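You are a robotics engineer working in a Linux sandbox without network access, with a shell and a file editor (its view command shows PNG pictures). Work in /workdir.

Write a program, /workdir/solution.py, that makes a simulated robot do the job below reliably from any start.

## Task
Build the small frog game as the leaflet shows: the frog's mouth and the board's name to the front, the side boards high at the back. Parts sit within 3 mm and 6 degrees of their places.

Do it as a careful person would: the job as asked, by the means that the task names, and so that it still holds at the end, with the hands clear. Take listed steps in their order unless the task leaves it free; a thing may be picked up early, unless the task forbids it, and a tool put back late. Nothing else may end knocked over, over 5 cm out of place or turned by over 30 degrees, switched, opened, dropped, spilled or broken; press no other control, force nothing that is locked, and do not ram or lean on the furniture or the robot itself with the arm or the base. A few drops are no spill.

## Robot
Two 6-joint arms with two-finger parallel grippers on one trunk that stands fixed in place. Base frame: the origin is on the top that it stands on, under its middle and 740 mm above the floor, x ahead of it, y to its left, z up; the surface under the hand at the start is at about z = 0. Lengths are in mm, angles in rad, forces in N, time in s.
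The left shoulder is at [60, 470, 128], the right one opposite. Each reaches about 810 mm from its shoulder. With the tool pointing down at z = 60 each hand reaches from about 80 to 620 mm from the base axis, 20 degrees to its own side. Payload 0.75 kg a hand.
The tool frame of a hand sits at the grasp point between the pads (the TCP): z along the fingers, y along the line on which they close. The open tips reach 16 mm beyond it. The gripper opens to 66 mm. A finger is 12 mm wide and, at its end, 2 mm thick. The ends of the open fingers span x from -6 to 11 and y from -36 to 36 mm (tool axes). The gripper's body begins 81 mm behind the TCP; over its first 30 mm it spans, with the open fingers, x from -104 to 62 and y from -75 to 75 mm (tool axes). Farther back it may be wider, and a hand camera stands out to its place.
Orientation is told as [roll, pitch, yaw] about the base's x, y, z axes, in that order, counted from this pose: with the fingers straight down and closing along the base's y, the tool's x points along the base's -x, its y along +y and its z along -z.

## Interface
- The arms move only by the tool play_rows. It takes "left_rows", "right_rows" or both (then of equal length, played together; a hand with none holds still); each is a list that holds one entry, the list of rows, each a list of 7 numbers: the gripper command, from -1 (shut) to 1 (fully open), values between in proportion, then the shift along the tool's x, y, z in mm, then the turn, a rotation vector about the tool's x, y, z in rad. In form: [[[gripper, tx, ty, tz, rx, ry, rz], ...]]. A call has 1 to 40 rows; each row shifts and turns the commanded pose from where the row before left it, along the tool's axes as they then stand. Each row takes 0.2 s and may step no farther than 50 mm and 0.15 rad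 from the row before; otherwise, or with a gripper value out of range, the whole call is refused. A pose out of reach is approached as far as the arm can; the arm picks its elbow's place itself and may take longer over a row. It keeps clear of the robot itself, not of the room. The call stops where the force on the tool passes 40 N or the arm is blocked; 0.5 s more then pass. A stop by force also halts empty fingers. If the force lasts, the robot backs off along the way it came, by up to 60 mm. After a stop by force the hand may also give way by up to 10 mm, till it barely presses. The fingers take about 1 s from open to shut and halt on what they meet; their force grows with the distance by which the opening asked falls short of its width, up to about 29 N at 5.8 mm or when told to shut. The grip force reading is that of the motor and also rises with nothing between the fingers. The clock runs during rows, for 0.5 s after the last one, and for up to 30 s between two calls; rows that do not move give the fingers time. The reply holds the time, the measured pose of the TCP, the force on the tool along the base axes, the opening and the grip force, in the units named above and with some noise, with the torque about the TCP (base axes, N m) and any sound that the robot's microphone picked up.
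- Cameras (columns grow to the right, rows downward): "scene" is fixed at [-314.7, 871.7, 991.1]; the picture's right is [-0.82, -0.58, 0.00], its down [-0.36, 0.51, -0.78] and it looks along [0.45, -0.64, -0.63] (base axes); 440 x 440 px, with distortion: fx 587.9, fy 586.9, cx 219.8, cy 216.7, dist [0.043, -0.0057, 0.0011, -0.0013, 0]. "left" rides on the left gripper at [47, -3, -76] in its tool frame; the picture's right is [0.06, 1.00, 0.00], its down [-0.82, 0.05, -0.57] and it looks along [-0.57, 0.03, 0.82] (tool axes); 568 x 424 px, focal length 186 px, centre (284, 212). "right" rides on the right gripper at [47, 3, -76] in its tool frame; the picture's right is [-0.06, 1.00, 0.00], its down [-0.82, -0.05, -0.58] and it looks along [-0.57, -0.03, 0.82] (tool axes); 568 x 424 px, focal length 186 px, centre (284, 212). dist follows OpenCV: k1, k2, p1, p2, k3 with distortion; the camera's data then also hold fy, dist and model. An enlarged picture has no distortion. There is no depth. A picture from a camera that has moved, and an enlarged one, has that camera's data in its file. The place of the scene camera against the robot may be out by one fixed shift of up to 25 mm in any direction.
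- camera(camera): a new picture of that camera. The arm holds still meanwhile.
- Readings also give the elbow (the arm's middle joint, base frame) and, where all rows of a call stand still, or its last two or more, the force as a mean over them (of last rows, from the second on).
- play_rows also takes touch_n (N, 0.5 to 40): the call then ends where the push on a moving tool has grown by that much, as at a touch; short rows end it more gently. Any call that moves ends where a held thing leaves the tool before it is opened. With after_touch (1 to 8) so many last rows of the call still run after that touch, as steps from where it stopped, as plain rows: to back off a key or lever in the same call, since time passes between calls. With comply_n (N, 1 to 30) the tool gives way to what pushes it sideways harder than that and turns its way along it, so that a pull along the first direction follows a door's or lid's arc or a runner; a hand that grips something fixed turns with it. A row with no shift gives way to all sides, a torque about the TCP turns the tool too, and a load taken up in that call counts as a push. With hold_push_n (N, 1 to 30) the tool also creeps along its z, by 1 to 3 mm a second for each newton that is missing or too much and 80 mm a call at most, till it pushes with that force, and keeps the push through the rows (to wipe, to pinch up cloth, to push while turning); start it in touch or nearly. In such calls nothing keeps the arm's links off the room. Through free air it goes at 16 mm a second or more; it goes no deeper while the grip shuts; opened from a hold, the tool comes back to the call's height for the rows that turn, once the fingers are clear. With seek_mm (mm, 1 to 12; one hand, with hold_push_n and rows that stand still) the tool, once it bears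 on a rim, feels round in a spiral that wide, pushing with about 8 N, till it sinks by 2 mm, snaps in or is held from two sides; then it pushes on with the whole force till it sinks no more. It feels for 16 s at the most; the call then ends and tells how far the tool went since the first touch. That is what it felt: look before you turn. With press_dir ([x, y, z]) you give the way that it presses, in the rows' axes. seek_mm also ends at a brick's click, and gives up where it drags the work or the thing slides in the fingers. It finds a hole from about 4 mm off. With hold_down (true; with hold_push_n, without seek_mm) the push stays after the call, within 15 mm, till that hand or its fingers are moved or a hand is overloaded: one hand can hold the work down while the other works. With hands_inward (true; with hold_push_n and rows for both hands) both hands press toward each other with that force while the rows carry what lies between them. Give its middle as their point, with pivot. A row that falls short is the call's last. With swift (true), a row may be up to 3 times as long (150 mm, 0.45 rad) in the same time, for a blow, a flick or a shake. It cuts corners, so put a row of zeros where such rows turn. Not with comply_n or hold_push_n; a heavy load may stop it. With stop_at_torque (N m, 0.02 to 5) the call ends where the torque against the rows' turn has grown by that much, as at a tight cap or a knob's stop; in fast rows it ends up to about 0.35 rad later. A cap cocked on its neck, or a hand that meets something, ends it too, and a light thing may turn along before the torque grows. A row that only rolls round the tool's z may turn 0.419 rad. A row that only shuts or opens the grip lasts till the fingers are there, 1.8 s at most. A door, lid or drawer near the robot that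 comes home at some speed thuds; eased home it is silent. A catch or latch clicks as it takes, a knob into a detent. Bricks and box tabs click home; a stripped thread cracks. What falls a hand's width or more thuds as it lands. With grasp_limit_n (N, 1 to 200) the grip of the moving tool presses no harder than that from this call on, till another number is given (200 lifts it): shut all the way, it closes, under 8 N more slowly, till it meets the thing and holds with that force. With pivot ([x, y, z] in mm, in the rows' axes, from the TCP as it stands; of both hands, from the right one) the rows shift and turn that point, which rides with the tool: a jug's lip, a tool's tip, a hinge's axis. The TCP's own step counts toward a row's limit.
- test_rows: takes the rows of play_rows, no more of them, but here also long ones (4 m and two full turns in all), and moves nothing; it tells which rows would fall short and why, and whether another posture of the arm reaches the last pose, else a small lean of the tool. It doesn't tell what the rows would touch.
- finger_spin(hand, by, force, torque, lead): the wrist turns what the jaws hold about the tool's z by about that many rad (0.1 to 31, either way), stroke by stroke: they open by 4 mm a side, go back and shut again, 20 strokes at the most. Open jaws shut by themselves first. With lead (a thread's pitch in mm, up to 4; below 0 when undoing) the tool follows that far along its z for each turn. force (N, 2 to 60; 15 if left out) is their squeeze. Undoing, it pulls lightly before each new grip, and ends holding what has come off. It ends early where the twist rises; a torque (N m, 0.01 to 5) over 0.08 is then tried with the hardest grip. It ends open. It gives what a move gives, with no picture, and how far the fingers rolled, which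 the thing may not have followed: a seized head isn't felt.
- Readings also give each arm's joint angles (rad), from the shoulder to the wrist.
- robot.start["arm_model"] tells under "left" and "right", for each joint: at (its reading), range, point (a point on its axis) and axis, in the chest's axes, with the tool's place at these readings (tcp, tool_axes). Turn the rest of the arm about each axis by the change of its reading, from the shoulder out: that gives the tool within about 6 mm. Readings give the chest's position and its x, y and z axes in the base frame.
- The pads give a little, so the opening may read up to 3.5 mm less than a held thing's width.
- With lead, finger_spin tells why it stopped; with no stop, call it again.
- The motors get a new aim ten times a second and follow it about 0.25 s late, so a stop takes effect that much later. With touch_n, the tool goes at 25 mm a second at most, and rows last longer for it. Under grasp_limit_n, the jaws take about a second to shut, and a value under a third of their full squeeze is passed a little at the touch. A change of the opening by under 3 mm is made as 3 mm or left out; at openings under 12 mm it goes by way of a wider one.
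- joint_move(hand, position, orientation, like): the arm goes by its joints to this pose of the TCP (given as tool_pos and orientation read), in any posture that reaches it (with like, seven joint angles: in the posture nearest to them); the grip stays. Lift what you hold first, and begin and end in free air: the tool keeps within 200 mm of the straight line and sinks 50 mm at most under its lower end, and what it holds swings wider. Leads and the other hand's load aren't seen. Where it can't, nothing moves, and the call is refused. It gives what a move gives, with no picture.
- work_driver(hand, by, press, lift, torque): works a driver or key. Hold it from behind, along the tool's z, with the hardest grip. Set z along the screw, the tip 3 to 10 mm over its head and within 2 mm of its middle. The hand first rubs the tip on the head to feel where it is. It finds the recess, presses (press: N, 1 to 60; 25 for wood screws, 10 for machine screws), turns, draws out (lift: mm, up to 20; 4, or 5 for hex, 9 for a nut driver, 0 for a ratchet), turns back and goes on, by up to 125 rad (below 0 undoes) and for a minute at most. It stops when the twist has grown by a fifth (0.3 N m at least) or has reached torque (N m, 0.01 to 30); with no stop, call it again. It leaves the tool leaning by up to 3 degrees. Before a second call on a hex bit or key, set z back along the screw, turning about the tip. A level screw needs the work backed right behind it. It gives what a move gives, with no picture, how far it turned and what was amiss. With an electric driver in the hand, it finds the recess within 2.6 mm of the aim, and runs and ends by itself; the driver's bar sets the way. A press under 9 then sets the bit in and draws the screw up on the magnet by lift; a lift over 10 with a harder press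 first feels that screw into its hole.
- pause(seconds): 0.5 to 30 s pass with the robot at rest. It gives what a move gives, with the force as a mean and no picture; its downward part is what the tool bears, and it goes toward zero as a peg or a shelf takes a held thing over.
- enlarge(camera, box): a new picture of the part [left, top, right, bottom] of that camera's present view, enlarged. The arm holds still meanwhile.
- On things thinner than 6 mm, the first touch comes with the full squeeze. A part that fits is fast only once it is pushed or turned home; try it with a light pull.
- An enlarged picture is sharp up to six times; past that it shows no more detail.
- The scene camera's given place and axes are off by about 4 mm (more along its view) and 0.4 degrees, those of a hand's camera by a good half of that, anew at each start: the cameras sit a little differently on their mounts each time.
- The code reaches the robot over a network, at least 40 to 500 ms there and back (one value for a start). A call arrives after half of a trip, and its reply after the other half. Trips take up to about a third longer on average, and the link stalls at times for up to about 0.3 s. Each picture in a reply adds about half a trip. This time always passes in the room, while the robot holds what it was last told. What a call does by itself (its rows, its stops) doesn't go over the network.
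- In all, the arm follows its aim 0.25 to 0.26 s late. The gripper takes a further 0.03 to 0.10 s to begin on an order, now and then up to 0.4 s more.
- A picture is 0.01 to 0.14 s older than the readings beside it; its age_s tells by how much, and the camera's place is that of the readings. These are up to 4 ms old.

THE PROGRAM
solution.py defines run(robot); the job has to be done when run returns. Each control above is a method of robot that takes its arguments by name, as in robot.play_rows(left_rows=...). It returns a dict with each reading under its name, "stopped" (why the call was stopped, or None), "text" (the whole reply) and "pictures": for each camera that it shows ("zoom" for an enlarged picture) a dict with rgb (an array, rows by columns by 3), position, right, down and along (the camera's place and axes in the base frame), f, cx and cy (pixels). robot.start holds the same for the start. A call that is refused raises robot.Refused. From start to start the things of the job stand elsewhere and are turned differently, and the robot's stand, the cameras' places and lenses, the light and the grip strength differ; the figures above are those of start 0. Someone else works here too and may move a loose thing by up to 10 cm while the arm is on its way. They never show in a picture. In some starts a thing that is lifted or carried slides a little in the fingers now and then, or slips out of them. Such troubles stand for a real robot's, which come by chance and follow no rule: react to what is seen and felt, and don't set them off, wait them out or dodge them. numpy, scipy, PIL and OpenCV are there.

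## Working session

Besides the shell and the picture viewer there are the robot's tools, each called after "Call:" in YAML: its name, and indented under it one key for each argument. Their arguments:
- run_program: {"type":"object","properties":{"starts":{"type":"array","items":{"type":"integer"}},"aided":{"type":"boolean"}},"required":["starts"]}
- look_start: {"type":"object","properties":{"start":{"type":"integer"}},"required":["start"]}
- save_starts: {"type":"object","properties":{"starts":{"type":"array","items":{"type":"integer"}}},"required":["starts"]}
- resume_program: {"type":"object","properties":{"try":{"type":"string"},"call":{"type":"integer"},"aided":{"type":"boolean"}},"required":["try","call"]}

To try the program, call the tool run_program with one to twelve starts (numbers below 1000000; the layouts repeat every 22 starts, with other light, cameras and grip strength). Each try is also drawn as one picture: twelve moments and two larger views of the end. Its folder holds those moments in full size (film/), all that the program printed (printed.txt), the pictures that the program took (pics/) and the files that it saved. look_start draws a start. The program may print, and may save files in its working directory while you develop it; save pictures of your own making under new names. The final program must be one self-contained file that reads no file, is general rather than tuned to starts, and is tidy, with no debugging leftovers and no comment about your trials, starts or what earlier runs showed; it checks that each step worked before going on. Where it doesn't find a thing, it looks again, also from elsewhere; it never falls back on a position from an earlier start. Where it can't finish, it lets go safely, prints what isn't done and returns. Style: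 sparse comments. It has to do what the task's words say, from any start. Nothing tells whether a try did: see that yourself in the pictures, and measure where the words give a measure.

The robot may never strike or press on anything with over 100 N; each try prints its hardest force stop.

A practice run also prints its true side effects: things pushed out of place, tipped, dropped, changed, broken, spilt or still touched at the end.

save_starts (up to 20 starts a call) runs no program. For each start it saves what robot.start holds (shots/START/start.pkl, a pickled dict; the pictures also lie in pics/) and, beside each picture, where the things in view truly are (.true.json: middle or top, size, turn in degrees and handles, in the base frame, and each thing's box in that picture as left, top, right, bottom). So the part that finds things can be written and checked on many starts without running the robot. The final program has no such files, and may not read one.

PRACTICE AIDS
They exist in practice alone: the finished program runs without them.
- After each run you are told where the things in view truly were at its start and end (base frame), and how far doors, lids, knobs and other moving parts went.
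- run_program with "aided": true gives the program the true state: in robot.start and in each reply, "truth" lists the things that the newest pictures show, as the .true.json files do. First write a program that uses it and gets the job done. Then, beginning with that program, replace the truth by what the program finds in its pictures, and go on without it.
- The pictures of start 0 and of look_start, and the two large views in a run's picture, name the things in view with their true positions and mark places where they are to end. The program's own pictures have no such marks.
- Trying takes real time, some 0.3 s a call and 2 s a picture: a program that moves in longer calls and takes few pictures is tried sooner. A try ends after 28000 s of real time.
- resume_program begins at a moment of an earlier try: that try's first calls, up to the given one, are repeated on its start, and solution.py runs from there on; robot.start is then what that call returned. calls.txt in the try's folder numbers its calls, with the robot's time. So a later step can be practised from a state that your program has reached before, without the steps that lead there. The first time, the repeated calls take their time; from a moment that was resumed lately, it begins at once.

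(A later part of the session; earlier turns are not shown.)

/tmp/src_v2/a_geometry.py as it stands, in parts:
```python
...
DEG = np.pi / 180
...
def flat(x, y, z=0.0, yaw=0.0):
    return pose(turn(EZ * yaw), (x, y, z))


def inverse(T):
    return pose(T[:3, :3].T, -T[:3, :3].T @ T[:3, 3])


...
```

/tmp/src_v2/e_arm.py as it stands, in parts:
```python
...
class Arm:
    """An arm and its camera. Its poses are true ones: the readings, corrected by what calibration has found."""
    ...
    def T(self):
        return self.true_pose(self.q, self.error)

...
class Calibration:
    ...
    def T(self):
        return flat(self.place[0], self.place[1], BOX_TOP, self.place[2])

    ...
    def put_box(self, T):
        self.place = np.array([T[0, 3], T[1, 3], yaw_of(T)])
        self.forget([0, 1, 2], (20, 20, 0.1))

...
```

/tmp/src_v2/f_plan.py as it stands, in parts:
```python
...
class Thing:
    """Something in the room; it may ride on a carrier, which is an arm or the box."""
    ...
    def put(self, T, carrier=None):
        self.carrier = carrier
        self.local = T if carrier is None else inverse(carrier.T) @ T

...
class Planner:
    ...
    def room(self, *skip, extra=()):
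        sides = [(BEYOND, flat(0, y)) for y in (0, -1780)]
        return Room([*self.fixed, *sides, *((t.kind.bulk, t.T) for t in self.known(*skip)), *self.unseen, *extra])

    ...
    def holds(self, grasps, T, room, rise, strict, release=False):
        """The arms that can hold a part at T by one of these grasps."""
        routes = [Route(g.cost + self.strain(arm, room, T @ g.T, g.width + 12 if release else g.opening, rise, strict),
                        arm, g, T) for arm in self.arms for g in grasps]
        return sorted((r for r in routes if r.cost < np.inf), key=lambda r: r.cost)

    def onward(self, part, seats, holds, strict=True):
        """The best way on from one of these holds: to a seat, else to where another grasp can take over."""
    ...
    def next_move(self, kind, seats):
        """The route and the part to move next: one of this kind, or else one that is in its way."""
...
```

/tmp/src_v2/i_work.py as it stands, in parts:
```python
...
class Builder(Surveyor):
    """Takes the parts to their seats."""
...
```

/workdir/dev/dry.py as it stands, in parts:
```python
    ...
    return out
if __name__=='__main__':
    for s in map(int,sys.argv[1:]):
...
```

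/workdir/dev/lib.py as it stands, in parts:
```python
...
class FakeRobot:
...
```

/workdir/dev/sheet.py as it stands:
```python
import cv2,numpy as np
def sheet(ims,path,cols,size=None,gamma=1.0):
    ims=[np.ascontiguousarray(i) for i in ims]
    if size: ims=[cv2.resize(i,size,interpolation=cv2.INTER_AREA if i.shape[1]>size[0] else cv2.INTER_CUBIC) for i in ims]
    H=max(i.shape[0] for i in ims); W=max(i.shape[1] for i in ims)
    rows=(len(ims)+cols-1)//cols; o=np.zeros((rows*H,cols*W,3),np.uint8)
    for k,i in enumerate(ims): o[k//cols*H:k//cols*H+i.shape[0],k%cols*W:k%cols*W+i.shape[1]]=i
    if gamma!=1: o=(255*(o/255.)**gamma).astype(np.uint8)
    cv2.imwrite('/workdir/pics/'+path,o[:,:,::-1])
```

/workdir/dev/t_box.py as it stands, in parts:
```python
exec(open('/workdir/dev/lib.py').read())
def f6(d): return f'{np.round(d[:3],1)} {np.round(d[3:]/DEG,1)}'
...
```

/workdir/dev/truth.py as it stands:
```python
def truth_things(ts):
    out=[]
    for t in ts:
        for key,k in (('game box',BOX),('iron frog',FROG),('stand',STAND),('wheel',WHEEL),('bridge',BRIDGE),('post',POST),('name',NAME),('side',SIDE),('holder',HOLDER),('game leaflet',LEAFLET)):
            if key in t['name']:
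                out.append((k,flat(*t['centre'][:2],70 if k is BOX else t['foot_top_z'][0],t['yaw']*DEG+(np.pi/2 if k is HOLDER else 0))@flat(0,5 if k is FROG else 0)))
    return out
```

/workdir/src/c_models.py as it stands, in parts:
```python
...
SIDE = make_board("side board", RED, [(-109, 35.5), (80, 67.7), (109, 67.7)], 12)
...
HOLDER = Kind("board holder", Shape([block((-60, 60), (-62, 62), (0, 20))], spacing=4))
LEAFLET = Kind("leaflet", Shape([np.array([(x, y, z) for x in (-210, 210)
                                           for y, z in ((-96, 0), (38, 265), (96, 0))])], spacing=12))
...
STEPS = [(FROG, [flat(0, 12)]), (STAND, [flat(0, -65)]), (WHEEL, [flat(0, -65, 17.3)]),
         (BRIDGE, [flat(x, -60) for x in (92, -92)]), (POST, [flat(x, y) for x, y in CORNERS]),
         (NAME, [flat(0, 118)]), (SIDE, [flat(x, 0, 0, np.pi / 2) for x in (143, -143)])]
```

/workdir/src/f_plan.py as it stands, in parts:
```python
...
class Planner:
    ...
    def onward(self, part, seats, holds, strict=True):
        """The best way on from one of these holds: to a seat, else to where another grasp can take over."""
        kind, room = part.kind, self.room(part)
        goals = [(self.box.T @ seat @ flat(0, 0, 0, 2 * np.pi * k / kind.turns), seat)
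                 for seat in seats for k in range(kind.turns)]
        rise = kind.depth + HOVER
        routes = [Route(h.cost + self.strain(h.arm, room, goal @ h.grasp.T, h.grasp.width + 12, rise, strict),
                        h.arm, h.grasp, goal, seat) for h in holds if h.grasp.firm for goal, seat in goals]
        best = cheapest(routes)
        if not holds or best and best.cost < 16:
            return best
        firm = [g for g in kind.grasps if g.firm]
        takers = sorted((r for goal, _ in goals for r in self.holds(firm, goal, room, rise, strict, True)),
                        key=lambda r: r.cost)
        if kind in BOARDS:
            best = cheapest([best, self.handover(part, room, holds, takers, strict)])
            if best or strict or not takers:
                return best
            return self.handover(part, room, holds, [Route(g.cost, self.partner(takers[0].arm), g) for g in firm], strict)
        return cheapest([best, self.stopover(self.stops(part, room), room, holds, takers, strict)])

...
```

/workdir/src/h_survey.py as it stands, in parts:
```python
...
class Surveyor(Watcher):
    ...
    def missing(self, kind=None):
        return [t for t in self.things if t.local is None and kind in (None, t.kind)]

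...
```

```bash
cd /workdir; cat > /tmp/end53.txt <<'E'
frog game box middle [327.0, 52.0, 44.0], turned 0.0 degrees; grooved corner post middle [470.0, -67.0, 105.0], turned -90.0 degrees; grooved corner post middle [185.0, 171.0, 105.0], turned 91.0 degrees; grooved corner post middle [471.0, 169.0, 105.0], turned 0.0 degrees; grooved corner post middle [184.0, -66.0, 105.0], turned -2.0 degrees; green name board middle [329.0, 170.0, 124.0], turned 0.0 degrees; red side board middle [471.0, 50.0, 104.0], turned 90.0 degrees; red side board middle [185.0, 52.0, 104.0], turned 90.0 degrees; green iron frog middle [327.0, 60.0, 100.0], turned 0.0 degrees; black mill stand middle [327.0, -14.0, 92.0], turned 0.0 degrees; brass paddle wheel middle [327.0, -14.0, 103.0], turned 180.0 degrees; black iron bridge middle [418.0, -9.0, 89.0], turned -180.0 degrees; black iron bridge middle [235.0, -8.0, 89.0], turned 179.0 degrees
frog game box middle [361.0, -49.0, 44.0], turned -91.0 degrees; grooved corner post middle [483.0, 90.0, 105.0], turned -91.0 degrees; grooved corner post middle [239.0, -190.0, 105.0], turned -2.0 degrees; grooved corner post middle [247.0, 96.0, 105.0], turned 176.0 degrees; grooved corner post middle [475.0, -195.0, 105.0], turned -92.0 degrees; green name board middle [478.0, -52.0, 124.0], turned -92.0 degrees; red side board middle [356.0, -192.0, 104.0], turned -1.0 degrees; red side board middle [366.0, 93.0, 104.0], turned -1.0 degrees; green iron frog middle [368.0, -50.0, 100.0], turned -91.0 degrees; black mill stand middle [295.0, -48.0, 92.0], turned -91.0 degrees; brass paddle wheel middle [294.0, -48.0, 103.0], turned -91.0 degrees; black iron bridge middle [303.0, 45.0, 89.0], turned -91.0 degrees; black iron bridge middle [298.0, -140.0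, 89.0], turned -92.0 degrees
frog game box middle [278.0, 29.0, 44.0], turned -176.0 degrees; grooved corner post middle [411.0, 157.0, 105.0], turned -177.0 degrees; grooved corner post middle [127.0, 136.0, 105.0], turned -175.0 degrees; grooved corner post middle [144.0, -99.0, 105.0], turned -86.0 degrees; grooved corner post middle [428.0, -78.0, 105.0], turned -82.0 degrees; green name board middle [286.0, -89.0, 124.0], turned -176.0 degrees; red side board middle [136.0, 18.0, 104.0], turned -86.0 degrees; red side board middle [419.0, 39.0, 104.0], turned -86.0 degrees; green iron frog middle [278.0, 20.0, 100.0], turned -176.0 degrees; black mill stand middle [273.0, 94.0, 92.0], turned 4.0 degrees; brass paddle wheel middle [272.0, 95.0, 103.0], turned 4.0 degrees; black iron bridge middle [365.0, 95.0, 89.0], turned 4.0 degrees; black iron bridge middle [182.0, 82.0, 89.0], turned -176.0 degrees
frog game box middle [347.0, 50.0, 44.0], turned -91.0 degrees; grooved corner post middle [228.0, -92.0, 105.0], turned 87.0 degrees; grooved corner post middle [464.0, -95.0, 105.0], turned 89.0 degrees; grooved corner post middle [230.0, 194.0, 105.0], turned 179.0 degrees; grooved corner post middle [467.0, 192.0, 105.0], turned 4.0 degrees; green name board middle [465.0, 49.0, 124.0], turned -91.0 degrees; red side board middle [347.0, -93.0, 104.0], turned 0.0 degrees; red side board middle [347.0, 192.0, 104.0], turned -1.0 degrees; green iron frog middle [356.0, 50.0, 100.0], turned -90.0 degrees; black mill stand middle [282.0, 50.0, 92.0], turned 89.0 degrees; brass paddle wheel middle [281.0, 51.0, 103.0], turned -91.0 degrees; black iron bridge middle [289.0, 143.0, 89.0], turned 90.0 degrees; black iron bridge middle [287.0, -42.0, 89.0], turned -91.0 degrees
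frog game box middle [273.0, 43.0, 44.0], turned -85.0 degrees; grooved corner post middle [167.0, -110.0, 105.0], turned -177.0 degrees; grooved corner post middle [379.0, 195.0, 105.0], turned 97.0 degrees; grooved corner post middle [403.0, -89.0, 105.0], turned -84.0 degrees; grooved corner post middle [143.0, 175.0, 105.0], turned -176.0 degrees; green name board middle [391.0, 52.0, 124.0], turned -85.0 degrees; red side board middle [261.0, 184.0, 104.0], turned 5.0 degrees; red side board middle [285.0, -100.0, 104.0], turned 5.0 degrees; green iron frog middle [281.0, 43.0, 100.0], turned -85.0 degrees; black mill stand middle [208.0, 37.0, 92.0], turned 95.0 degrees; brass paddle wheel middle [208.0, 38.0, 103.0], turned 95.0 degrees; black iron bridge middle [221.0, -54.0, 89.0], turned -85.0 degrees; black iron bridge middle [206.0, 129.0, 89.0], turned -85.0 degrees
frog game box middle [264.0, -6.0, 44.0], turned 17.0 degrees; grooved corner post middle [367.0, 148.0, 105.0], turned -163.0 degrees; grooved corner post middle [435.0, -78.0, 105.0], turned -163.0 degrees; grooved corner post middle [93.0, 66.0, 105.0], turned -166.0 degrees; grooved corner post middle [162.0, -160.0, 105.0], turned 20.0 degrees; green name board middle [231.0, 107.0, 124.0], turned 17.0 degrees; red side board middle [127.0, -47.0, 104.0], turned 107.0 degrees; red side board middle [400.0, 36.0, 104.0], turned 107.0 degrees; green iron frog middle [262.0, 2.0, 100.0], turned 18.0 degrees; black mill stand middle [284.0, -69.0, 92.0], turned -163.0 degrees; brass paddle wheel middle [283.0, -69.0, 103.0], turned -163.0 degrees; black iron bridge middle [370.0, -36.0, 89.0], turned 17.0 degrees; black iron bridge middle [194.0, -90.0, 89.0], turned -164.0 degrees
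frog game box middle [353.0, 25.0, 44.0], turned -87.0 degrees; grooved corner post middle [242.0, -123.0, 105.0], turned 94.0 degrees; grooved corner post middle [478.0, -112.0, 105.0], turned -177.0 degrees; grooved corner post middle [228.0, 162.0, 105.0], turned 93.0 degrees; grooved corner post middle [464.0, 173.0, 105.0], turned -84.0 degrees; green name board middle [471.0, 30.0, 124.0], turned -87.0 degrees; red side board middle [345.0, 168.0, 104.0], turned 2.0 degrees; red side board middle [361.0, -118.0, 104.0], turned 3.0 degrees; green iron frog middle [361.0, 25.0, 100.0], turned -88.0 degrees; black mill stand middle [288.0, 22.0, 92.0], turned 93.0 degrees; brass paddle wheel middle [287.0, 22.0, 103.0], turned 93.0 degrees; black iron bridge middle [289.0, 114.0, 89.0], turned 93.0 degrees; black iron bridge middle [298.0, -71.0, 89.0], turned 93.0 degrees
frog game box middle [358.0, -19.0, 44.0], turned -92.0 degrees; grooved corner post middle [473.0, -165.0, 105.0], turned -92.0 degrees; grooved corner post middle [236.0, -159.0, 105.0], turned 91.0 degrees; grooved corner post middle [480.0, 120.0, 105.0], turned 179.0 degrees; grooved corner post middle [245.0, 127.0, 105.0], turned 87.0 degrees; green name board middle [477.0, -23.0, 124.0], turned -92.0 degrees; red side board middle [354.0, -161.0, 104.0], turned -2.0 degrees; red side board middle [363.0, 122.0, 104.0], turned -2.0 degrees; green iron frog middle [367.0, -20.0, 100.0], turned -92.0 degrees; black mill stand middle [293.0, -18.0, 92.0], turned -92.0 degrees; brass paddle wheel middle [292.0, -17.0, 103.0], turned 88.0 degrees; black iron bridge middle [296.0, -109.0, 89.0], turned -93.0 degrees; black iron bridge middle [300.0, 74.0, 89.0], turned -91.0 degrees
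frog game box middle [295.0, 62.0, 44.0], turned -85.0 degrees; grooved corner post middle [166.0, 195.0, 105.0], turned -84.0 degrees; grooved corner post middle [424.0, -71.0, 105.0], turned -173.0 degrees; grooved corner post middle [401.0, 213.0, 105.0], turned -84.0 degrees; grooved corner post middle [189.0, -90.0, 105.0], turned -176.0 degrees; green name board middle [412.0, 71.0, 124.0], turned -86.0 degrees; red side board middle [284.0, 204.0, 104.0], turned 4.0 degrees; red side board middle [292.0, 258.0, 40.0], turned -2.0 degrees; green iron frog middle [303.0, 62.0, 100.0], turned -85.0 degrees; black mill stand middle [230.0, 56.0, 92.0], turned 95.0 degrees; brass paddle wheel middle [230.0, 54.0, 103.0], turned -86.0 degrees; black iron bridge middle [228.0, 149.0, 89.0], turned -85.0 degrees; black iron bridge middle [243.0, -35.0, 89.0], turned -85.0 degrees
frog game box middle [355.0, 11.0, 44.0], turned -92.0 degrees; grooved corner post middle [242.0, 158.0, 105.0], turned 0.0 degrees; grooved corner post middle [469.0, -136.0, 105.0], turned -2.0 degrees; grooved corner post middle [233.0, -128.0, 105.0], turned -3.0 degrees; grooved corner post middle [478.0, 151.0, 105.0], turned 87.0 degrees; green name board middle [473.0, 7.0, 124.0], turned -92.0 degrees; red side board middle [352.0, -132.0, 104.0], turned -2.0 degrees; red side board middle [360.0, 155.0, 104.0], turned -2.0 degrees; green iron frog middle [363.0, 10.0, 100.0], turned -92.0 degrees; black mill stand middle [290.0, 13.0, 92.0], turned -92.0 degrees; brass paddle wheel middle [289.0, 13.0, 103.0], turned 88.0 degrees; black iron bridge middle [298.0, 105.0, 89.0], turned -92.0 degrees; black iron bridge middle [292.0, -78.0, 89.0], turned 88.0 degrees
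frog game box middle [306.0, 82.0, 44.0], turned -5.0 degrees; grooved corner post middle [458.0, 187.0, 105.0], turned 85.0 degrees; grooved corner post middle [174.0, 212.0, 105.0], turned -94.0 degrees; grooved corner post middle [438.0, -48.0, 105.0], turned 176.0 degrees; grooved corner post middle [153.0, -23.0, 105.0], turned -93.0 degrees; green name board middle [317.0, 200.0, 124.0], turned -5.0 degrees; red side board middle [448.0, 71.0, 104.0], turned 85.0 degrees; red side board middle [164.0, 95.0, 104.0], turned 85.0 degrees; green iron frog middle [307.0, 91.0, 100.0], turned -5.0 degrees; black mill stand middle [300.0, 17.0, 92.0], turned -5.0 degrees; brass paddle wheel middle [301.0, 16.0, 103.0], turned 175.0 degrees; black iron bridge middle [210.0, 30.0, 89.0], turned -5.0 degrees; black iron bridge middle [393.0, 14.0, 89.0], turned 174.0 degrees
frog game box middle [327.0, 29.0, 44.0], turned -172.0 degrees; grooved corner post middle [484.0, -69.0, 105.0], turned 8.0 degrees; grooved corner post middle [452.0, 165.0, 105.0], turned 8.0 degrees; grooved corner post middle [201.0, -108.0, 105.0], turned -82.0 degrees; grooved corner post middle [169.0, 126.0, 105.0], turned 9.0 degrees; green name board middle [343.0, -88.0, 124.0], turned -172.0 degrees; red side board middle [185.0, 8.0, 104.0], turned -82.0 degrees; red side board middle [468.0, 47.0, 104.0], turned -82.0 degrees; green iron frog middle [327.0, 21.0, 100.0], turned -172.0 degrees; black mill stand middle [317.0, 94.0, 92.0], turned -172.0 degrees; brass paddle wheel middle [318.0, 95.0, 103.0], turned 8.0 degrees; black iron bridge middle [228.0, 76.0, 89.0], turned -172.0 degrees; black iron bridge middle [410.0, 101.0, 89.0], turned -171.0 degrees
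E
python dev/check.py < /tmp/end53.txt | paste <(echo 108 109 114 90 91 94 95 97 99 101 104 105 | tr ' ' '\n') -
```

```text
108	12 parts; worst shift side 2.2; yaw post -2; tilt post 0 | po1.0 po1.4 po1.4 po0.0 na2.0 si2.2 si1.0 fr1.0 st1.0 wh1.0 br1.4 br0.0
109	12 parts; worst shift side 2.7; yaw post -3; tilt post 0 | po2.4 po1.5 po1.5 po1.8 na1.4 si2.5 si2.7 fr0.9 st1.0 wh2.0 br1.0 br1.4
114	12 parts; worst shift frog 2.1; yaw post 4; tilt post 0 | po1.5 po0.7 po0.5 po1.2 na0.4 si1.2 si1.7 fr2.1 st0.5 wh1.9 br0.6 br0.4
90	12 parts; worst shift side 2.7; yaw post 5; tilt post 0 | po1.8 po1.5 po1.8 po1.2 na1.1 si2.5 si2.7 fr2.0 st1.1 wh1.0 br0.4 br1.9
91	12 parts; worst shift side 1.5; yaw post -2; tilt post 0 | po0.9 po1.2 po0.2 po0.2 na1.4 si1.5 si0.7 fr1.2 st0.4 wh0.7 br0.3 br0.9
94	12 parts; worst shift name 1.5; yaw post -3; tilt post 0 | po1.0 po1.0 po1.0 po0.7 na1.5 si0.8 si0.8 fr1.3 st1.3 wh0.8 br0.7 br0.5
95	12 parts; worst shift name 1.2; yaw post 3; tilt post 0 | po1.2 po0.5 po0.5 po1.2 na1.2 si0.6 si0.6 fr1.1 st0.4 wh1.2 br0.8 br1.0
97	12 parts; worst shift post 2.3; yaw post 3; tilt post 0 | po2.3 po1.5 po0.9 po1.0 na1.1 si1.3 si1.9 fr2.1 st1.3 wh1.1 br1.2 br1.6
99	12 parts; worst shift side 84.0; yaw side -7; tilt post 0 | po1.3 po1.3 po2.0 po1.2 na1.4 si1.5 si84.0 fr1.2 st0.4 wh2.3 br1.0 br0.3
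101	12 parts; worst shift side 2.0; yaw post 2; tilt post 0 | po0.1 po1.1 po0.9 po1.2 na0.1 si2.0 si1.1 fr1.3 st0.3 wh1.1 br0.3 br0.9
104	12 parts; worst shift frog 2.1; yaw post 2; tilt post 0 | po0.7 po0.2 po0.2 po0.3 na0.8 si1.5 si0.7 fr2.1 st0.4 wh1.4 br0.9 br0.6
105	12 parts; worst shift side 2.0; yaw post 1; tilt post 0 | po1.5 po0.8 po0.9 po0.1 na0.4 si1.2 si2.0 fr1.4 st1.1 wh1.6 br0.6 br0.3
```

```bash
cd /workdir; cat src/c_models.py; cat dev/lib.py | head -60
```

```text
# ------------------------------------------------------------------- parts
# Each part's origin is the middle of its underside; the box's is the middle of its top, its front toward -y.

BOX_TOP, POST_FOOT = 70.0, 21.0
HOLES = [(s * 92, y) for s in (1, -1) for y in (75, 15, -60)] + [(0, 80), (0, -65)]
CORNERS = [(sx * 143, sy * 118) for sy in (1, -1) for sx in (1, -1)]
PINS = [(s * x, y) for s in (1, -1) for x, y in ((31, 12), (39, -65), (66, -60), (118, -60))]
FINGER_MIDDLE = 2.5
# A tint weighs a pixel's lightness, redness and yellowness; the two figures are where it begins and is full.
GREEN, RED = ((0, -1, 0), 0.13, 0.3), ((0, 1, 0), 0.28, 0.48)
YELLOW, BLACK = ((0, 0.5, 1), 0.15, 0.4), ((-1, 0, -1), 0.3, 0.7)


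class Grasp:
    """The tool's pose T in a part's frame, the part's width there and the opening to come with."""

    def __init__(self, T, width, opening, cost=0.0, firm=True):
        self.T, self.width, self.opening, self.cost, self.firm = T, width, opening, cost, firm


def pinch(place, width, opening, cost=0.0, tip=0.0, firm=True, tilts=(0, 15, -15, 28, -28, 40, -40)):
    """The grasps that close along the y of place, with the point of the pads that is tip mm past the TCP on it.
    One that isn't firm will only do for moving a part to where it can be taken better."""
    return [Grasp(place @ flat(0, 0, 0, flip) @ pose(turn(EY * tilt * DEG) @ DOWN) @ flat(-FINGER_MIDDLE, 0, -tip),
                  width, opening, cost + (tilt / 30) ** 2, firm) for flip in (0, np.pi) for tilt in tilts]


class Kind:
    """shape is fitted to pictures, bulk is kept clear of; depth is how far above its seat the part engages,
    play marks the shifts and turns that its seat leaves free, and twists are the grasps to set it straight with.
    sides are the directions in which it may come to lie, and handles the places and widths to take it by then."""

    def __init__(self, name, shape, bulk=None, tint=None, turns=1, depth=0.0, holds=(), play=(0,) * 6, twists=(),
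                 sides=(), handles=()):
        self.name, self.shape, self.tint = name, shape, tint
        self.turns, self.depth, self.play = turns, depth, np.array(play)
        self.rests, self.handles = [np.eye(4)] + [self.laid(unit(np.array(side))) for side in sides], handles
        self.bulk = Shape(shape.solids if bulk is None else bulk, spacing=9)
        self.ends = np.array([(x, 0, 0) for x in (shape.corners[:, 0].min(), shape.corners[:, 0].max())])
        palm = Room([(PALM, np.eye(4))])
        self.grasps = [g for hold in holds for g in hold if palm.clearance(self.bulk, inverse(g.T), table=False) > 6]
        self.twists = twists or self.grasps

    def laid(self, direction, short=0.0):
        """Its pose on the floor when tipped till this direction points down, or till it's that short of it."""
        axis = unit(np.cross(direction, -EZ) + 1e-6 * EX)
        T = pivoted(np.eye(4), turn(axis * max(np.arccos(-direction[2]) - short, 0)), self.shape.middle)
        return shifted(T, -apply(T, self.shape.corners)[:, 2].min() * EZ)

    def rescues(self, T):
        """The grasps for a part that lies at T; they cost by how far they leave it from upright."""
        floor, grasps = apply(T, self.shape.corners)[:, 2].min(), []
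        for place, width in self.handles:
            middle, line = (T @ place)[:3, 3], (T @ place)[:3, 1]
            x = unit(np.cross(line, EZ))
            level = pose(np.column_stack([x, line, np.cross(x, line)]), middle)
            for g in pinch(level, width, min(width + 22, 66), tip=8, tilts=(0, 20, -20, 36, -36, 44, -44, 50, -50)):
                gripper = hand(g.opening)
                lift = max(floor + 3.5 - apply(g.T, gripper.corners)[:, 2].min(), 0)
                tool = inverse(T) @ shifted(g.T, lift * EZ)
                if (abs(line[2]) < 0.5 and lift < 8
                        and Room([(gripper, tool)]).clearance(self.shape, np.eye(4), 1, False) > 0):
                    grasps.append(Grasp(tool, width, g.opening, 20 * lean_of(self.laid(tool[:3, 2], SET_TILT)), False))
        return grasps


SET_TILT = 42 * DEG
PALM_SOLIDS = [block((-34, 34), (-75, 75), (-77, -112)), block((-34, 34), (-34, 34), (-112, -230)),
               block((-114, -34), (-28, 28), (-96, -146)), block((34, 64), (-12, 12), (-80, -95))]
PALM = Shape(PALM_SOLIDS, spacing=14)
LINK = Shape([block((-32, 32), (-32, 32), (-25, 310))], spacing=25)
FOOT = Shape([drum(0, 0, (0, 22), 102), drum(0, 0, (22, 80), 70), drum(0, 0, (80, 175), 55)], spacing=20)
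KEEP_OUT = Shape([drum(0, 0, (0, 84), 114, 24)], spacing=12)
POLE = Shape([drum(0, 0, (0, 38), 52), drum(0, 0, (38, 80), 37),
              np.vstack([ring(0, 0, 70, 21, 8), ring(-175, 0, 570, 21, 8)])], spacing=20)
BEYOND = Shape([block((340, 1200), (580, 1200), (0, 900))], spacing=2000)


@functools.cache
def hand(width, camera=True):
    finger = np.vstack([block((-4, 10), (0, 2.5), (16,)), block((-29, 27), (2, 25), (-60, -77))])
    knuckle = np.vstack([block((0, 22), (2, 20), (-40,)), block((0, 33), (2, 25), (-52, -70))])
    return Shape([(s + (0, width / 2, 0)) * (1, side, 1) for s in (finger, knuckle) for side in (1, -1)]
                 + PALM_SOLIDS[:3 + camera], spacing=12)


def make_box():
    tenon = np.vstack([block((-4.8, 4.8), (-4.8, 4.8), (0, 16)), block((-3.8, 3.8), (-3.8, 3.8), (18,))])
    tenons = [tenon + (x, y, 0) for x, y in CORNERS]
    top = Shape([block((-160.1, 160.1), (-135.1, 135.1), (-10, 0))] + tenons,
                [(x, y, 0, 16.7, 10) for x, y in HOLES], spacing=5, pale=True)
    pins = [drum(x, y, (0, 8), 3, 4) for x, y in PINS]
    return Kind("box", top, [block((-160, 160), (-135, 135), (-BOX_TOP, 0))] + tenons + pins)


def make_frog():
    plate = block((-39, 39), (-24, 24), (0, 5.8))
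    tongue = drum(0, 0, (34, 34.2), 1, 20) * (15.5, 13.9, 1) + (0, -16.8, 0)
    solids = [plate, egg((0, 2, 23.7), (20.1, 25.2, 17.2), -0.49), tongue,
              egg((0, -17.9, 30), (18.4, 16, 5)), egg((0, -8.8, 47), (19.1, 18.8, 6.4), -0.73)]
    for s in (1, -1):
        solids += [egg((s * 11, -6.8, 55.1), (5, 5, 5)), egg((s * 18.1, 10.8, 14.6), (6.5, 13.9, 10.3), -0.32)]
    body = np.vstack([block((-24, 24), (-22, 26), (6, 24)), block((-19, 19), (-34,), (30,)),
                      block((-17, 17), (-25, 0), (61,))])
    return Kind("frog", Shape(solids, [(s * 31, 0, 5.8, 3.6, 5.8) for s in (1, -1)]), [plate, body], GREEN,
                depth=11.5, holds=[pinch(flat(0, -11, 17, np.pi / 2), 38, 66, tip=12)],
                sides=[(0, 77, 64), (0, -95, -31), (91, 0, 42), (-91, 0, 42), (46, -83, 31), (-46, -83, 31)],
                handles=[(flat(0, -6, 28, np.pi / 2), 38), (flat(31, 0, 3), 48), (flat(-31, 0, 3), 48)])


def make_stand():
    plate = block((-46, 46), (-23, 23), (0, 5.8))
    upright = [block((25.1, 30.9), (-10.9, 10.9), (5, 29.4))]
    for s in (1, -1):
        upright.append(np.vstack([block((25.1, 30.9), (s * 3.75, s * 10.9), (29.4, 38.2)),
                                  block((25.1, 30.9), (s * 7, s * 10.9), (42.7,))]))
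    holes = [(0, 0, 5.8, 17.1, 5.8), (39, 0, 5.8, 3.6, 5.8), (-39, 0, 5.8, 3.6, 5.8)]
    holds = [pinch(flat(x, 0, z, np.pi / 2), 6, 30, cost) for x in (28, -28) for z, cost in ((28, 0), (36, 2))]
    holds += [pinch(flat(x, 0, 24), 22, 46, 4, tip=9, firm=False) for x in (28, -28)]
    return Kind("mill stand", Shape([plate] + around(upright, 2), holes),
                [plate] + around([block((25, 31), (-11, 11), (5, 43))], 2), BLACK, turns=2, depth=11.5, holds=holds,
                sides=[(0, 95, 31), (93, 0, 38), (0, 0, 1)],
                handles=[(flat(x, 0, 24, np.pi / 2), 6) for x in (28, -28)] + [(flat(x, 0, 3), 46) for x in (0, 30, -30)])


def make_wheel():
    axle = drum(0, 0, (-35.7, 35.7), 2.9, 14)[:, [2, 0, 1]] + (0, 0, 15)
    paddles = block((-22.9, 22.9), (-19.9, 19.9), (-1.1, 1.1))
    shape = Shape([axle] + [apply(pose(turn(EX * s * np.pi / 4), (0, 0, 15)), paddles) for s in (1, -1)])
    holds = [pinch(flat(0, 0, 22), 30, 52)]
    holds += [pinch(pose(turn(EX * a), (0, 0, 15)) @ flat(0, 0, 13), 2.2, 22, 4, tip=9, firm=False)
              for a in (0.785, -0.785)]
    return Kind("paddle wheel", shape, [block((-23, 23), (-15, 15), (0, 30)), block((-36, 36), (-3, 3), (12, 18))],
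                YELLOW, turns=2, depth=25, holds=holds, play=(1, 0, 0, 1, 0, 0), twists=pinch(flat(0, 0, 11), 30, 42))


def make_bridge():
    rim = ring(0, 0, 0, 1, 24)[[0, *range(13), 12], :2]
    arch = [slab(np.vstack([20.5 * b, *(r * (b + side) / 2 for r in (17.7, 20.5) for side in (a, c))]) + (0, 18), 9)
            for a, b, c in zip(rim, rim[1:], rim[2:])]
    leg = [block((17.6, 20.5), (-9, 9), (0, 18)), block((17.6, 33), (-9, 9), (0, 5.8))]
    shape = Shape(arch + around(leg, 2), [(s * 26, 0, 5.8, 3.6, 5.8) for s in (1, -1)])
    hoop = slab([(s * x, z) for s in (1, -1) for x, z in ((20.5, 0), (20.5, 27), (9, 38.5))], 9)
    holds = [pinch(flat(0, 0, 28), 18, 42), pinch(flat(0, 0, 36), 18, 42, 2),
             pinch(flat(0, 0, 18, np.pi / 2), 41, 56, 4, tip=11, firm=False)]
    holds += [pinch(flat(x, 0, 23), 18, 32, 4, tip=9, firm=False) for x in (18, -18)]
    return Kind("bridge", shape, [block((-33, 33), (-9, 9), (0, 6)), hoop], BLACK, turns=2, depth=11.5, holds=holds,
                sides=[(0, 1, 0), (83, 0, 56)],
                handles=[(flat(0, 0, 19, np.pi / 2), 41)] + [(flat(x, 0, 19, a), width) for x in (19, -19)
                                                             for a, width in ((0, 18), (np.pi / 2, 3))])


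def make_post():
    pillar = np.vstack([block((3.7, 13), (3.7, 13), (20, 66)), block((5.7, 13), (5.7, 13), (70,))])
    core = np.vstack([block((-8, 8), (-8, 8), (20, 66)), block((-6, 6), (-6, 6), (70,))])
    foot = [block((5.5, 8), (-8, 8), (0, 20)), block((5.5, 13), (3.7, 13), (0, 20)), block((3.7, 13), (5.5, 13), (0, 20))]
    holds = [pinch(flat(0, 0, 0, a) @ flat(x, 0, z), 26, 50, cost) for a in (0, np.pi / 2)
             for x, z, cost in ((0, 44, 0), (0, 56, 1.5), (15, 70, 25), (-15, 70, 25))]
    return Kind("post", Shape(around([pillar, *foot], 4) + [core]), [block((-13, 13), (-13, 13), (0, 70))], YELLOW,
                turns=4, depth=18, holds=holds, play=(0, 0, 0, 0, 0, 1), sides=[(1, 0, 0), (0, 0, 1)],
                handles=[(flat(0, 0, z, a), 26) for z in (44, 20) for a in (0, np.pi / 2)])


def make_board(name, tint, top, balance, coarse=1):
    xs, zs = np.transpose(top)
    foot = [(xs[0], 0), (xs[-1], 0)]
    holds = [pinch(flat(balance + d, 0, np.interp(balance + d, xs, zs) - deep), 6, 30, (d / 45) ** 2 + cost)
             for d in (0, 30, -30, 55, -55, 80, -80) for deep, cost in ((23, 0), (12, 2))]
    return Kind(name, Shape([slab(foot + top, 2.9)], spacing=np.array([4, 4, 1.6])), [slab(foot + top[::coarse], 3)], tint,
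                depth=70, holds=holds, sides=[(0, 16, -99), (0, -16, -99), (0, 1, 0), (0, -1, 0)])


BOX, FROG, STAND, WHEEL, BRIDGE, POST = make_box(), make_frog(), make_stand(), make_wheel(), make_bridge(), make_post()
NAME = make_board("name board", GREEN, [(134 * u, 108 - 41.5 * u * u) for u in np.linspace(-1, 1, 25)], 0, coarse=4)
SIDE = make_board("side board", RED, [(-109, 35.5), (80, 67.7), (109, 67.7)], 12)
BOARDS = (NAME, SIDE)
MARKS = Shape([drum(x, y, (-1, 0), 20) for x, y in HOLES] + [drum(x, y, (0, 20), 9) for x, y in CORNERS], spacing=40)
HOLDER = Kind("board holder", Shape([block((-60, 60), (-62, 62), (0, 20))], spacing=4))
LEAFLET = Kind("leaflet", Shape([np.array([(x, y, z) for x in (-210, 210)
                                           for y, z in ((-96, 0), (38, 265), (96, 0))])], spacing=12))

# The leaflet's steps, each with its seats in the box's frame.
STEPS = [(FROG, [flat(0, 12)]), (STAND, [flat(0, -65)]), (WHEEL, [flat(0, -65, 17.3)]),
         (BRIDGE, [flat(x, -60) for x in (92, -92)]), (POST, [flat(x, y) for x, y in CORNERS]),
         (NAME, [flat(0, 118)]), (SIDE, [flat(x, 0, 0, np.pi / 2) for x in (143, -143)])]
import glob,pickle,sys,json,time
for _f in sorted(glob.glob('/workdir/src/[a-x]_*.py')): exec(compile(open(_f).read(),_f,'exec'))
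sys.path.insert(0,'/workdir/dev')
from sheet import sheet
np.set_printoptions(precision=2,suppress=True,linewidth=200)
KINDS={k.name:k for k in (BOX,FROG,STAND,WHEEL,BRIDGE,POST,NAME,SIDE,HOLDER,LEAFLET)}
def draw(view,items,others=(),s=2,gamma=1.):
    im=cv2.resize(view.rgb,None,fx=s,fy=s,interpolation=cv2.INTER_CUBIC)
    if gamma!=1: im=(255*(im/255.)**gamma).astype(np.uint8)
    for shape,T in items:
        i=visible_edges(view,shape,T,others)
        if not len(i): continue
        uv,al,n=edge_frames(view,shape,T,i); off,tr=find_edges(view,uv,al,n,2,shape.pale)
        for p,o,t in zip(uv,off,tr):
            cv2.circle(im,tuple(np.round(((p+.5)*s-.5)*8).astype(int)),8,(0,255,255) if abs(o)<1.2 and t>.2 else (255,0,255),-1,cv2.LINE_AA,3)
    return im
def crop(view,shape,T,im,s=2,pad=15):
    uv=np.clip(view.project(apply(T,shape.corners)),0,view.size); a=np.maximum(uv.min(0)-pad,0); b=np.minimum(uv.max(0)+pad,view.size)
    a,b=(a*s).astype(int),(b*s).astype(int); return im[a[1]:b[1],a[0]:b[0]]
def outline(im,view,shape,T,s=2,col=(255,255,0)):
    m=cv2.resize(view.silhouette(shape,T),None,fx=s,fy=s,interpolation=cv2.INTER_NEAREST)
    cv2.drawContours(im,cv2.findContours(m,cv2.RETR_LIST,cv2.CHAIN_APPROX_NONE)[0],-1,col,1)
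from scipy.spatial import cKDTree
def fitdims(build,P,free,data,rounds=5,reach=3,verbose=True,sig=[30,30,30,.2,.2,.2],ps=3.):
    """data: list of [views,T,others]"""
    for it in range(rounds):
        S=build(P); key=lambda s:np.hstack([s.P,s.n1+s.n2,np.abs(s.tangent)]); D=[]
        for k in free:
            S2=build({**P,k:P[k]+.01}); d,j=cKDTree(key(S2)).query(key(S)); D.append(np.where(d[:,None]<.1,(S2.P[j]-S.P)/.01,0))
        D=np.array(D); H=np.eye(len(free))/ps**2; g=np.zeros(len(free)); sh=[]
        for d in data:
            f=refine(d[0],S,d[1],spread(*sig),[d[2]]*len(d[0]),(reach,2),d[1]); d[1]=T=f.T; sh.append(f.share)
            Hh=np.zeros((6+len(free),)*2); Hh[:6,:6]=np.diag(1/np.array(sig)**2); gg=np.zeros(6+len(free))
            for v in d[0]:
                i=visible_edges(v,S,T,d[2])
                if not len(i): continue
                uv,al,n=edge_frames(v,S,T,i); e,tr=find_edges(v,uv,al,n,reach); C=inverse(v.T)@T; Q=apply(C,S.P[i]); xy=Q[:,:2]/Q[:,2:]
                pull=np.column_stack([n,-np.sum(n*xy,1)])*v.f/Q[:,2:]@C[:3,:3]
                J=np.hstack([pull,np.cross(S.P[i],pull),np.einsum('knj,nj->nk',D[:,i],pull)]); w=tr/(1+(e/(reach*.4))**2/2)**2
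                Hh+=J.T@(J*w[:,None]); gg+=J.T@(w*e)
            K=Hh[6:,:6]@np.linalg.inv(Hh[:6,:6]); H+=Hh[6:,6:]-K@Hh[:6,6:]; g+=gg[6:]-K@gg[:6]
        dx=np.linalg.solve(H,g)
        for k,x in zip(free,dx): P[k]+=float(np.clip(x,-1.5,1.5))
    sd=np.sqrt(np.diag(np.linalg.inv(H)))
    if verbose: print('share',np.round(np.percentile(sh,[0,50,100]),2),' '.join(f'{k}={P[k]:.2f}({s:.2f})' for k,s in zip(free,sd)))
    return build(P)
ALL=pickle.load(open('/workdir/dev/truth.pkl','rb'))
exec(open('/workdir/dev/truth.py').read())
def fitto(i,w,h): k=min(w/i.shape[1],h/i.shape[0]); return cv2.resize(i,None,fx=k,fy=k,interpolation=cv2.INTER_AREA)
def fitsheet(data,S,name='a.png',cols=3,size=500,gamma=.7):
    sheet([fitto(crop(d[0][0],S,d[1],draw(d[0][0],[(S,d[1])],d[2],gamma=gamma)),size,size*.75) for d in data],name,cols)
class FakeRobot:
    def __init__(s,n): s.start=pickle.load(open(f'/workdir/shots/{n}/start.pkl','rb'))
def runlog(run):
    L=pickle.load(open(sorted(glob.glob(f'/workdir/runs/{run}*/log.pkl'),key=len)[0],'rb'))
    return L
_SH={}
def unpack(e):
    v=View(cv2.imdecode(e['png'],1),e['f'],e['centre'],e['T'])
    oth=[]
```

View /workdir/runs/053_start91/film.png

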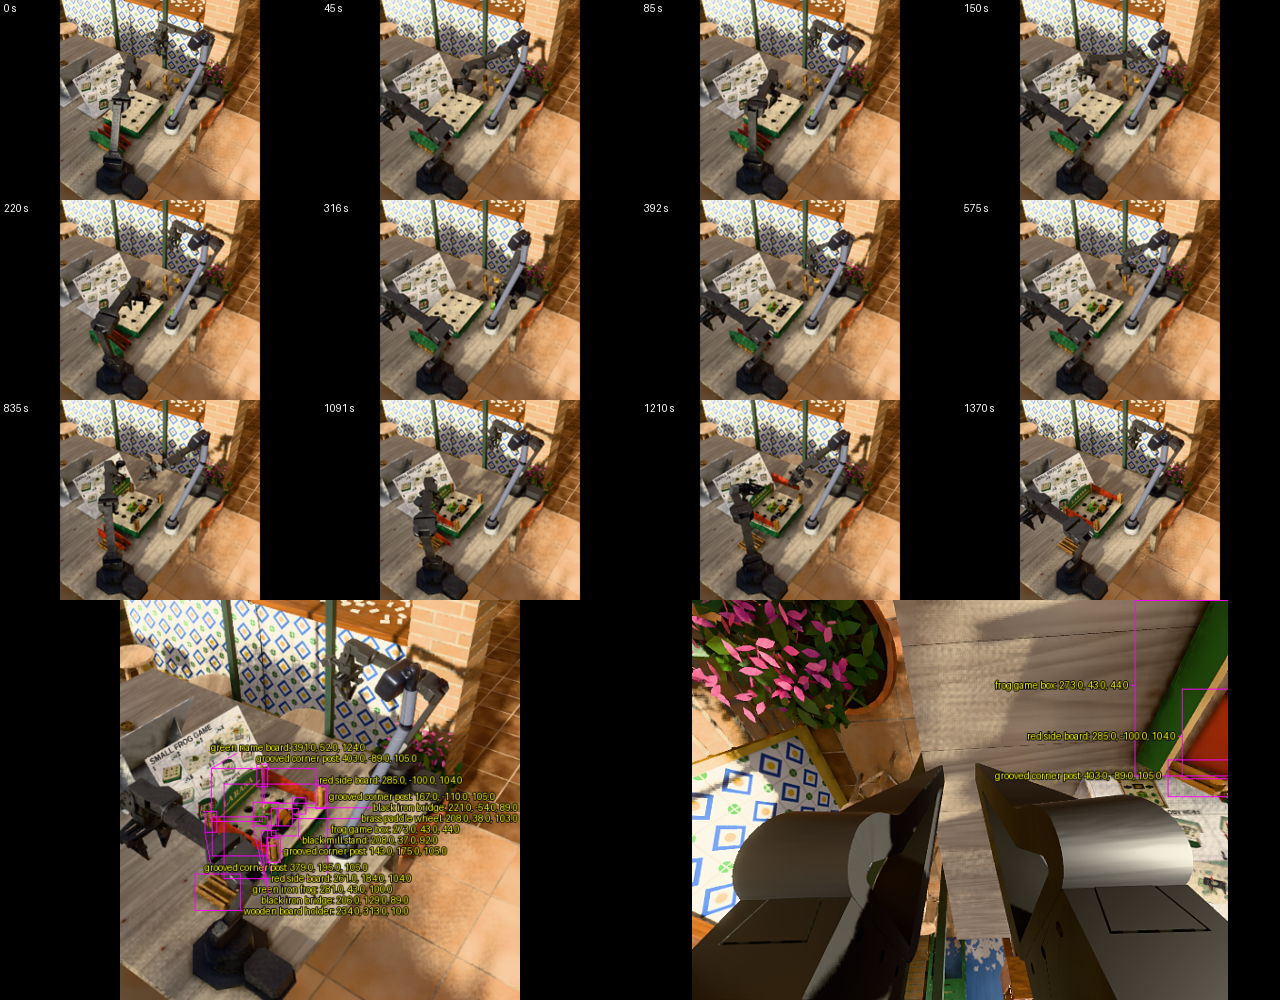

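```bash
cd /workdir; cat > /tmp/p99.py <<'P'
exec(open('/workdir/dev/lib.py').read())
def world(box,boards,holder,leaf,seated=()):
    R=FakeRobot(11); W=Builder(R)
    W.box.put_box(flat(box[0],box[1],70,box[2]*DEG))
    for kind,seats in STEPS[:6]:
        for s in seats:
            t=W.missing(kind)[0]; t.put(W.box.T@s,W.box); t.seat=s
    for s in seated:
        t=W.missing(SIDE)[0]; t.put(W.box.T@s,W.box); t.seat=s
    out=[]
    for x,y,a in boards:
        t=W.missing(SIDE)[0]; t.put(flat(x,y,6,a*DEG)); out.append(t)
    W.things.append(Thing(HOLDER,flat(holder[0],holder[1],0,holder[2]*DEG)))
    W.things.append(Thing(LEAFLET,flat(leaf[0],leaf[1],0,leaf[2]*DEG)))
    return W,out
def show(m,W):
    if not m: return None
    r,t=m; return (round(r.cost,1),r.arm.side,'part y %.0f'%t.T[1,3],'seat' if r.seat is not None else 'handover',np.round(r.goal[:3,3]),np.round(r.grasp.T[:3,3]))
S=STEPS[6][1]
if __name__=='__main__':
  for name,args in (('99',((295,62,-85),[(294,306,-2),(292,258,-2)],(294,306,-92),(619,65,-94))),('91',((273,43,-85),[(234,308,0),(234,260,0)],(234,308,-90),(556,7,-92)))):
    W,b=world(*args); print(name,[np.round((W.box.T@s)[:3,3]) for s in S])
    for strict in (True,False):
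        for t in b:
            h=W.holds(SIDE.grasps,t.T,W.room(t),30,strict)
            print(' strict',strict,'y',t.T[1,3],'holds',len(h),[ (np.round((W.box.T@s)[1,3]), show((r,t) if (r:=W.onward(t,[s],h,strict)) else None,W)) for s in S])
    print(' ->',show(W.next_move(SIDE,S),W))
    for s,o in (S,S[::-1]):
      for k in (0,1):
        W,(t,)=world(args[0],[args[1][k]],*args[2:],seated=[s])
        print(' seated at y %.0f'%(W.box.T@s)[1,3],'left: y',t.T[1,3],'holds',len(W.holds(SIDE.grasps,t.T,W.room(t),30,False)),show(W.next_move(SIDE,[o]),W))
P
time python /tmp/p99.py
```

```text
99 [array([307., -80.,  70.]), array([283., 204.,  70.])]
 strict True y 306.0 holds 65 [(np.float64(-80.0), (np.float64(26.0), 'left', 'part y 306', 'handover', array([260., -60., 200.]), array([-45.,   0.,  34.]))), (np.float64(204.0), (np.float64(1.0), 'left', 'part y 306', 'seat', array([283., 204.,  70.]), array([44.,  0., 38.])))]
 strict True y 258.0 holds 20 [(np.float64(-80.0), None), (np.float64(204.0), (np.float64(3.3), 'left', 'part y 258', 'seat', array([283., 204.,  70.]), array([10.,  0., 44.])))]
 strict False y 306.0 holds 93 [(np.float64(-80.0), (np.float64(24.8), 'left', 'part y 306', 'handover', array([320.,   0., 200.]), array([14.,  0., 43.]))), (np.float64(204.0), (np.float64(1.0), 'left', 'part y 306', 'seat', array([283., 204.,  70.]), array([44.,  0., 38.])))]
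 strict False y 258.0 holds 43 [(np.float64(-80.0), (np.float64(34.6), 'left', 'part y 258', 'handover', array([200.,   0., 200.]), array([44.,  0., 49.]))), (np.float64(204.0), (np.float64(1.8), 'left', 'part y 258', 'seat', array([283., 204.,  70.]), array([10.,  0., 33.])))]
 -> (np.float64(26.0), 'left', 'part y 306', 'handover', array([260., -60., 200.]), array([-45.,   0.,  34.]))
 seated at y -80 left: y 306.0 holds 93 (np.float64(1.0), 'left', 'part y 306', 'seat', array([283., 204.,  70.]), array([44.,  0., 38.]))
 seated at y -80 left: y 258.0 holds 43 (np.float64(3.3), 'left', 'part y 258', 'seat', array([283., 204.,  70.]), array([10.,  0., 44.]))
 seated at y 204 left: y 306.0 holds 93 (np.float64(26.0), 'left', 'part y 306', 'handover', array([260., -60., 200.]), array([-45.,   0.,  34.]))
 seated at y 204 left: y 258.0 holds 0 None
91 [array([285., -99.,  70.]), array([261., 185.,  70.])]
 strict True y 308.0 holds 109 [(np.float64(-99.0), (np.float64(16.2), 'left', 'part y 308', 'handover', array([320., -60., 200.]), array([69.,  0., 41.]))), (np.float64(185.0), (np.float64(1.0), 'left', 'part y 308', 'seat', array([261., 185.,  70.]), array([44.,  0., 38.])))]
 strict True y 260.0 holds 71 [(np.float64(-99.0), (np.float64(20.2), 'left', 'part y 260', 'handover', array([320.,   0., 200.]), array([69.,  0., 53.]))), (np.float64(185.0), (np.float64(1.0), 'left', 'part y 260', 'seat', array([261., 185.,  70.]), array([44.,  0., 38.])))]
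 strict False y 308.0 holds 134 [(np.float64(-99.0), (np.float64(26.7), 'left', 'part y 308', 'handover', array([260., -60., 200.]), array([69.,  0., 42.]))), (np.float64(185.0), (np.float64(1.0), 'left', 'part y 308', 'seat', array([261., 185.,  70.]), array([44.,  0., 38.])))]
 strict False y 260.0 holds 86 [(np.float64(-99.0), (np.float64(28.2), 'left', 'part y 260', 'handover', array([260., -60., 200.]), array([69.,  0., 42.]))), (np.float64(185.0), (np.float64(1.0), 'left', 'part y 260', 'seat', array([261., 185.,  70.]), array([44.,  0., 38.])))]
 -> (np.float64(16.2), 'left', 'part y 308', 'handover', array([320., -60., 200.]), array([69.,  0., 41.]))
 seated at y -99 left: y 308.0 holds 134 (np.float64(1.0), 'left', 'part y 308', 'seat', array([261., 185.,  70.]), array([44.,  0., 38.]))
 seated at y -99 left: y 260.0 holds 86 (np.float64(1.0), 'left', 'part y 260', 'seat', array([261., 185.,  70.]), array([44.,  0., 38.]))
 seated at y 185 left: y 308.0 holds 134 (np.float64(16.0), 'left', 'part y 308', 'handover', array([320., -60., 200.]), array([69.,  0., 41.]))
 seated at y 185 left: y 260.0 holds 13 (np.float64(23.7), 'left', 'part y 260', 'handover', array([200.,   0., 200.]), array([94.,  0., 56.]))
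real	0m52.616s
user	0m52.787s
sys	0m0.132s
```

```bash
cd /workdir; sed -n 1,3p runs/053_start99/calls.txt | cut -c1-250; awk 'NR>=385' runs/053_start99/calls.txt | cut -c1-110 | grep -v enlarge | head -90
```

```text
1 1.0 s joint_move
2 4.9 s play_rows
3 5.9 s joint_move
385 860.3 s play_rows
386 865.0 s play_rows
388 866.0 s test_rows
389 867.4 s play_rows
390 869.8 s play_rows
391 871.2 s play_rows
392 874.0 s play_rows
393 876.9 s play_rows
394 882.0 s play_rows
395 882.3 s camera
396 882.9 s camera
398 884.0 s camera
399 886.5 s play_rows
400 886.8 s camera
402 887.7 s camera
403 888.7 s test_rows
404 890.0 s play_rows
405 895.6 s play_rows
406 901.2 s play_rows
407 902.8 s play_rows
409 903.5 s camera
410 906.6 s play_rows
411 912.1 s play_rows
412 913.5 s play_rows
413 914.7 s play_rows
414 915.9 s play_rows
415 918.5 s play_rows
416 918.8 s camera
418 921.3 s play_rows
419 922.5 s play_rows
420 923.7 s play_rows
421 924.9 s play_rows
422 929.9 s play_rows
423 931.5 s play_rows
425 942.3 s play_rows
427 950.7 s play_rows
428 951.9 s play_rows
429 953.1 s play_rows
430 954.3 s play_rows
431 955.9 s play_rows
433 967.4 s play_rows
435 976.2 s play_rows
436 977.4 s play_rows
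437 978.6 s play_rows
438 980.1 s play_rows
439 981.6 s play_rows
441 993.1 s play_rows
443 1002.7 s play_rows
445 1008.9 s play_rows
446 1010.1 s play_rows
447 1011.2 s play_rows
448 1012.3 s play_rows
449 1014.0 s play_rows
451 1026.8 s play_rows
453 1036.6 s play_rows
455 1042.5 s play_rows
456 1043.5 s play_rows
457 1044.7 s play_rows
458 1045.7 s play_rows
459 1047.4 s play_rows
461 1060.5 s play_rows
463 1070.7 s play_rows
465 1080.0 s play_rows
466 1080.9 s play_rows
467 1082.1 s play_rows
468 1083.1 s play_rows
469 1084.8 s play_rows
471 1097.8 s play_rows
473 1107.8 s play_rows
474 1108.8 s play_rows
475 1110.0 s play_rows
476 1111.0 s play_rows
477 1112.5 s play_rows
479 1125.6 s play_rows
481 1135.6 s play_rows
482 1136.6 s play_rows
483 1137.8 s play_rows
484 1138.8 s play_rows
485 1140.3 s play_rows
487 1146.3 s play_rows
488 1147.3 s play_rows
489 1148.5 s play_rows
490 1149.5 s play_rows
491 1150.7 s play_rows
493 1164.0 s play_rows
495 1174.6 s play_rows
497 1180.6 s play_rows
498 1181.6 s play_rows
499 1182.8 s play_rows
500 1183.7 s play_rows
```

```bash
cd /workdir; cat > /tmp/p99b.py <<'P'
exec(open('/tmp/p99.py').read().split("if __name__")[0])
for name,args in (('99',((295,62,-85),[(294,306,-2),(292,258,-2)],(294,306,-92),(619,65,-94))),('91',((273,43,-85),[(234,308,0),(234,260,0)],(234,308,-90),(556,7,-92)))):
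    W,b=world(*args)
    for k in range(3):
        m=W.next_move(SIDE,S); print(name,show(m,W)); r,t=m
        if not r.taker: break
        arm=r.taker.arm; T=r.goal@r.taker.grasp.T
        t.put(r.goal); 
        class A: pass
        t.carrier,t.grasp=arm,r.taker.grasp; t.local=inverse(r.taker.grasp.T)
        for a in W.arms: a.__dict__['fake']=None
        arm.fake=T
        if k==0 and name=='99':
            old=Arm.T; Arm.T=property(lambda s: s.fake if getattr(s,'fake',None) is not None else old.fget(s))
P
time python /tmp/p99b.py
```

```text
99 (np.float64(26.0), 'left', 'part y 306', 'handover', array([260., -60., 200.]), array([-45.,   0.,  34.]))
99 (np.float64(17.8), 'right', 'part y -60', 'handover', array([320.,  60., 200.]), array([70.,  0., 42.]))
99 (np.float64(16.0), 'left', 'part y 60', 'handover', array([320.,  60., 200.]), array([-45.,   0.,  23.]))
91 (np.float64(16.2), 'left', 'part y 308', 'handover', array([320., -60., 200.]), array([69.,  0., 41.]))
91 (np.float64(20.7), 'right', 'part y -60', 'handover', array([320., -60., 200.]), array([-20.,   0.,  27.]))
91 (np.float64(4.6), 'left', 'part y -60', 'seat', array([261., 185.,  70.]), array([69.,  0., 52.]))
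real	0m17.306s
user	0m17.646s
sys	0m0.100s
```

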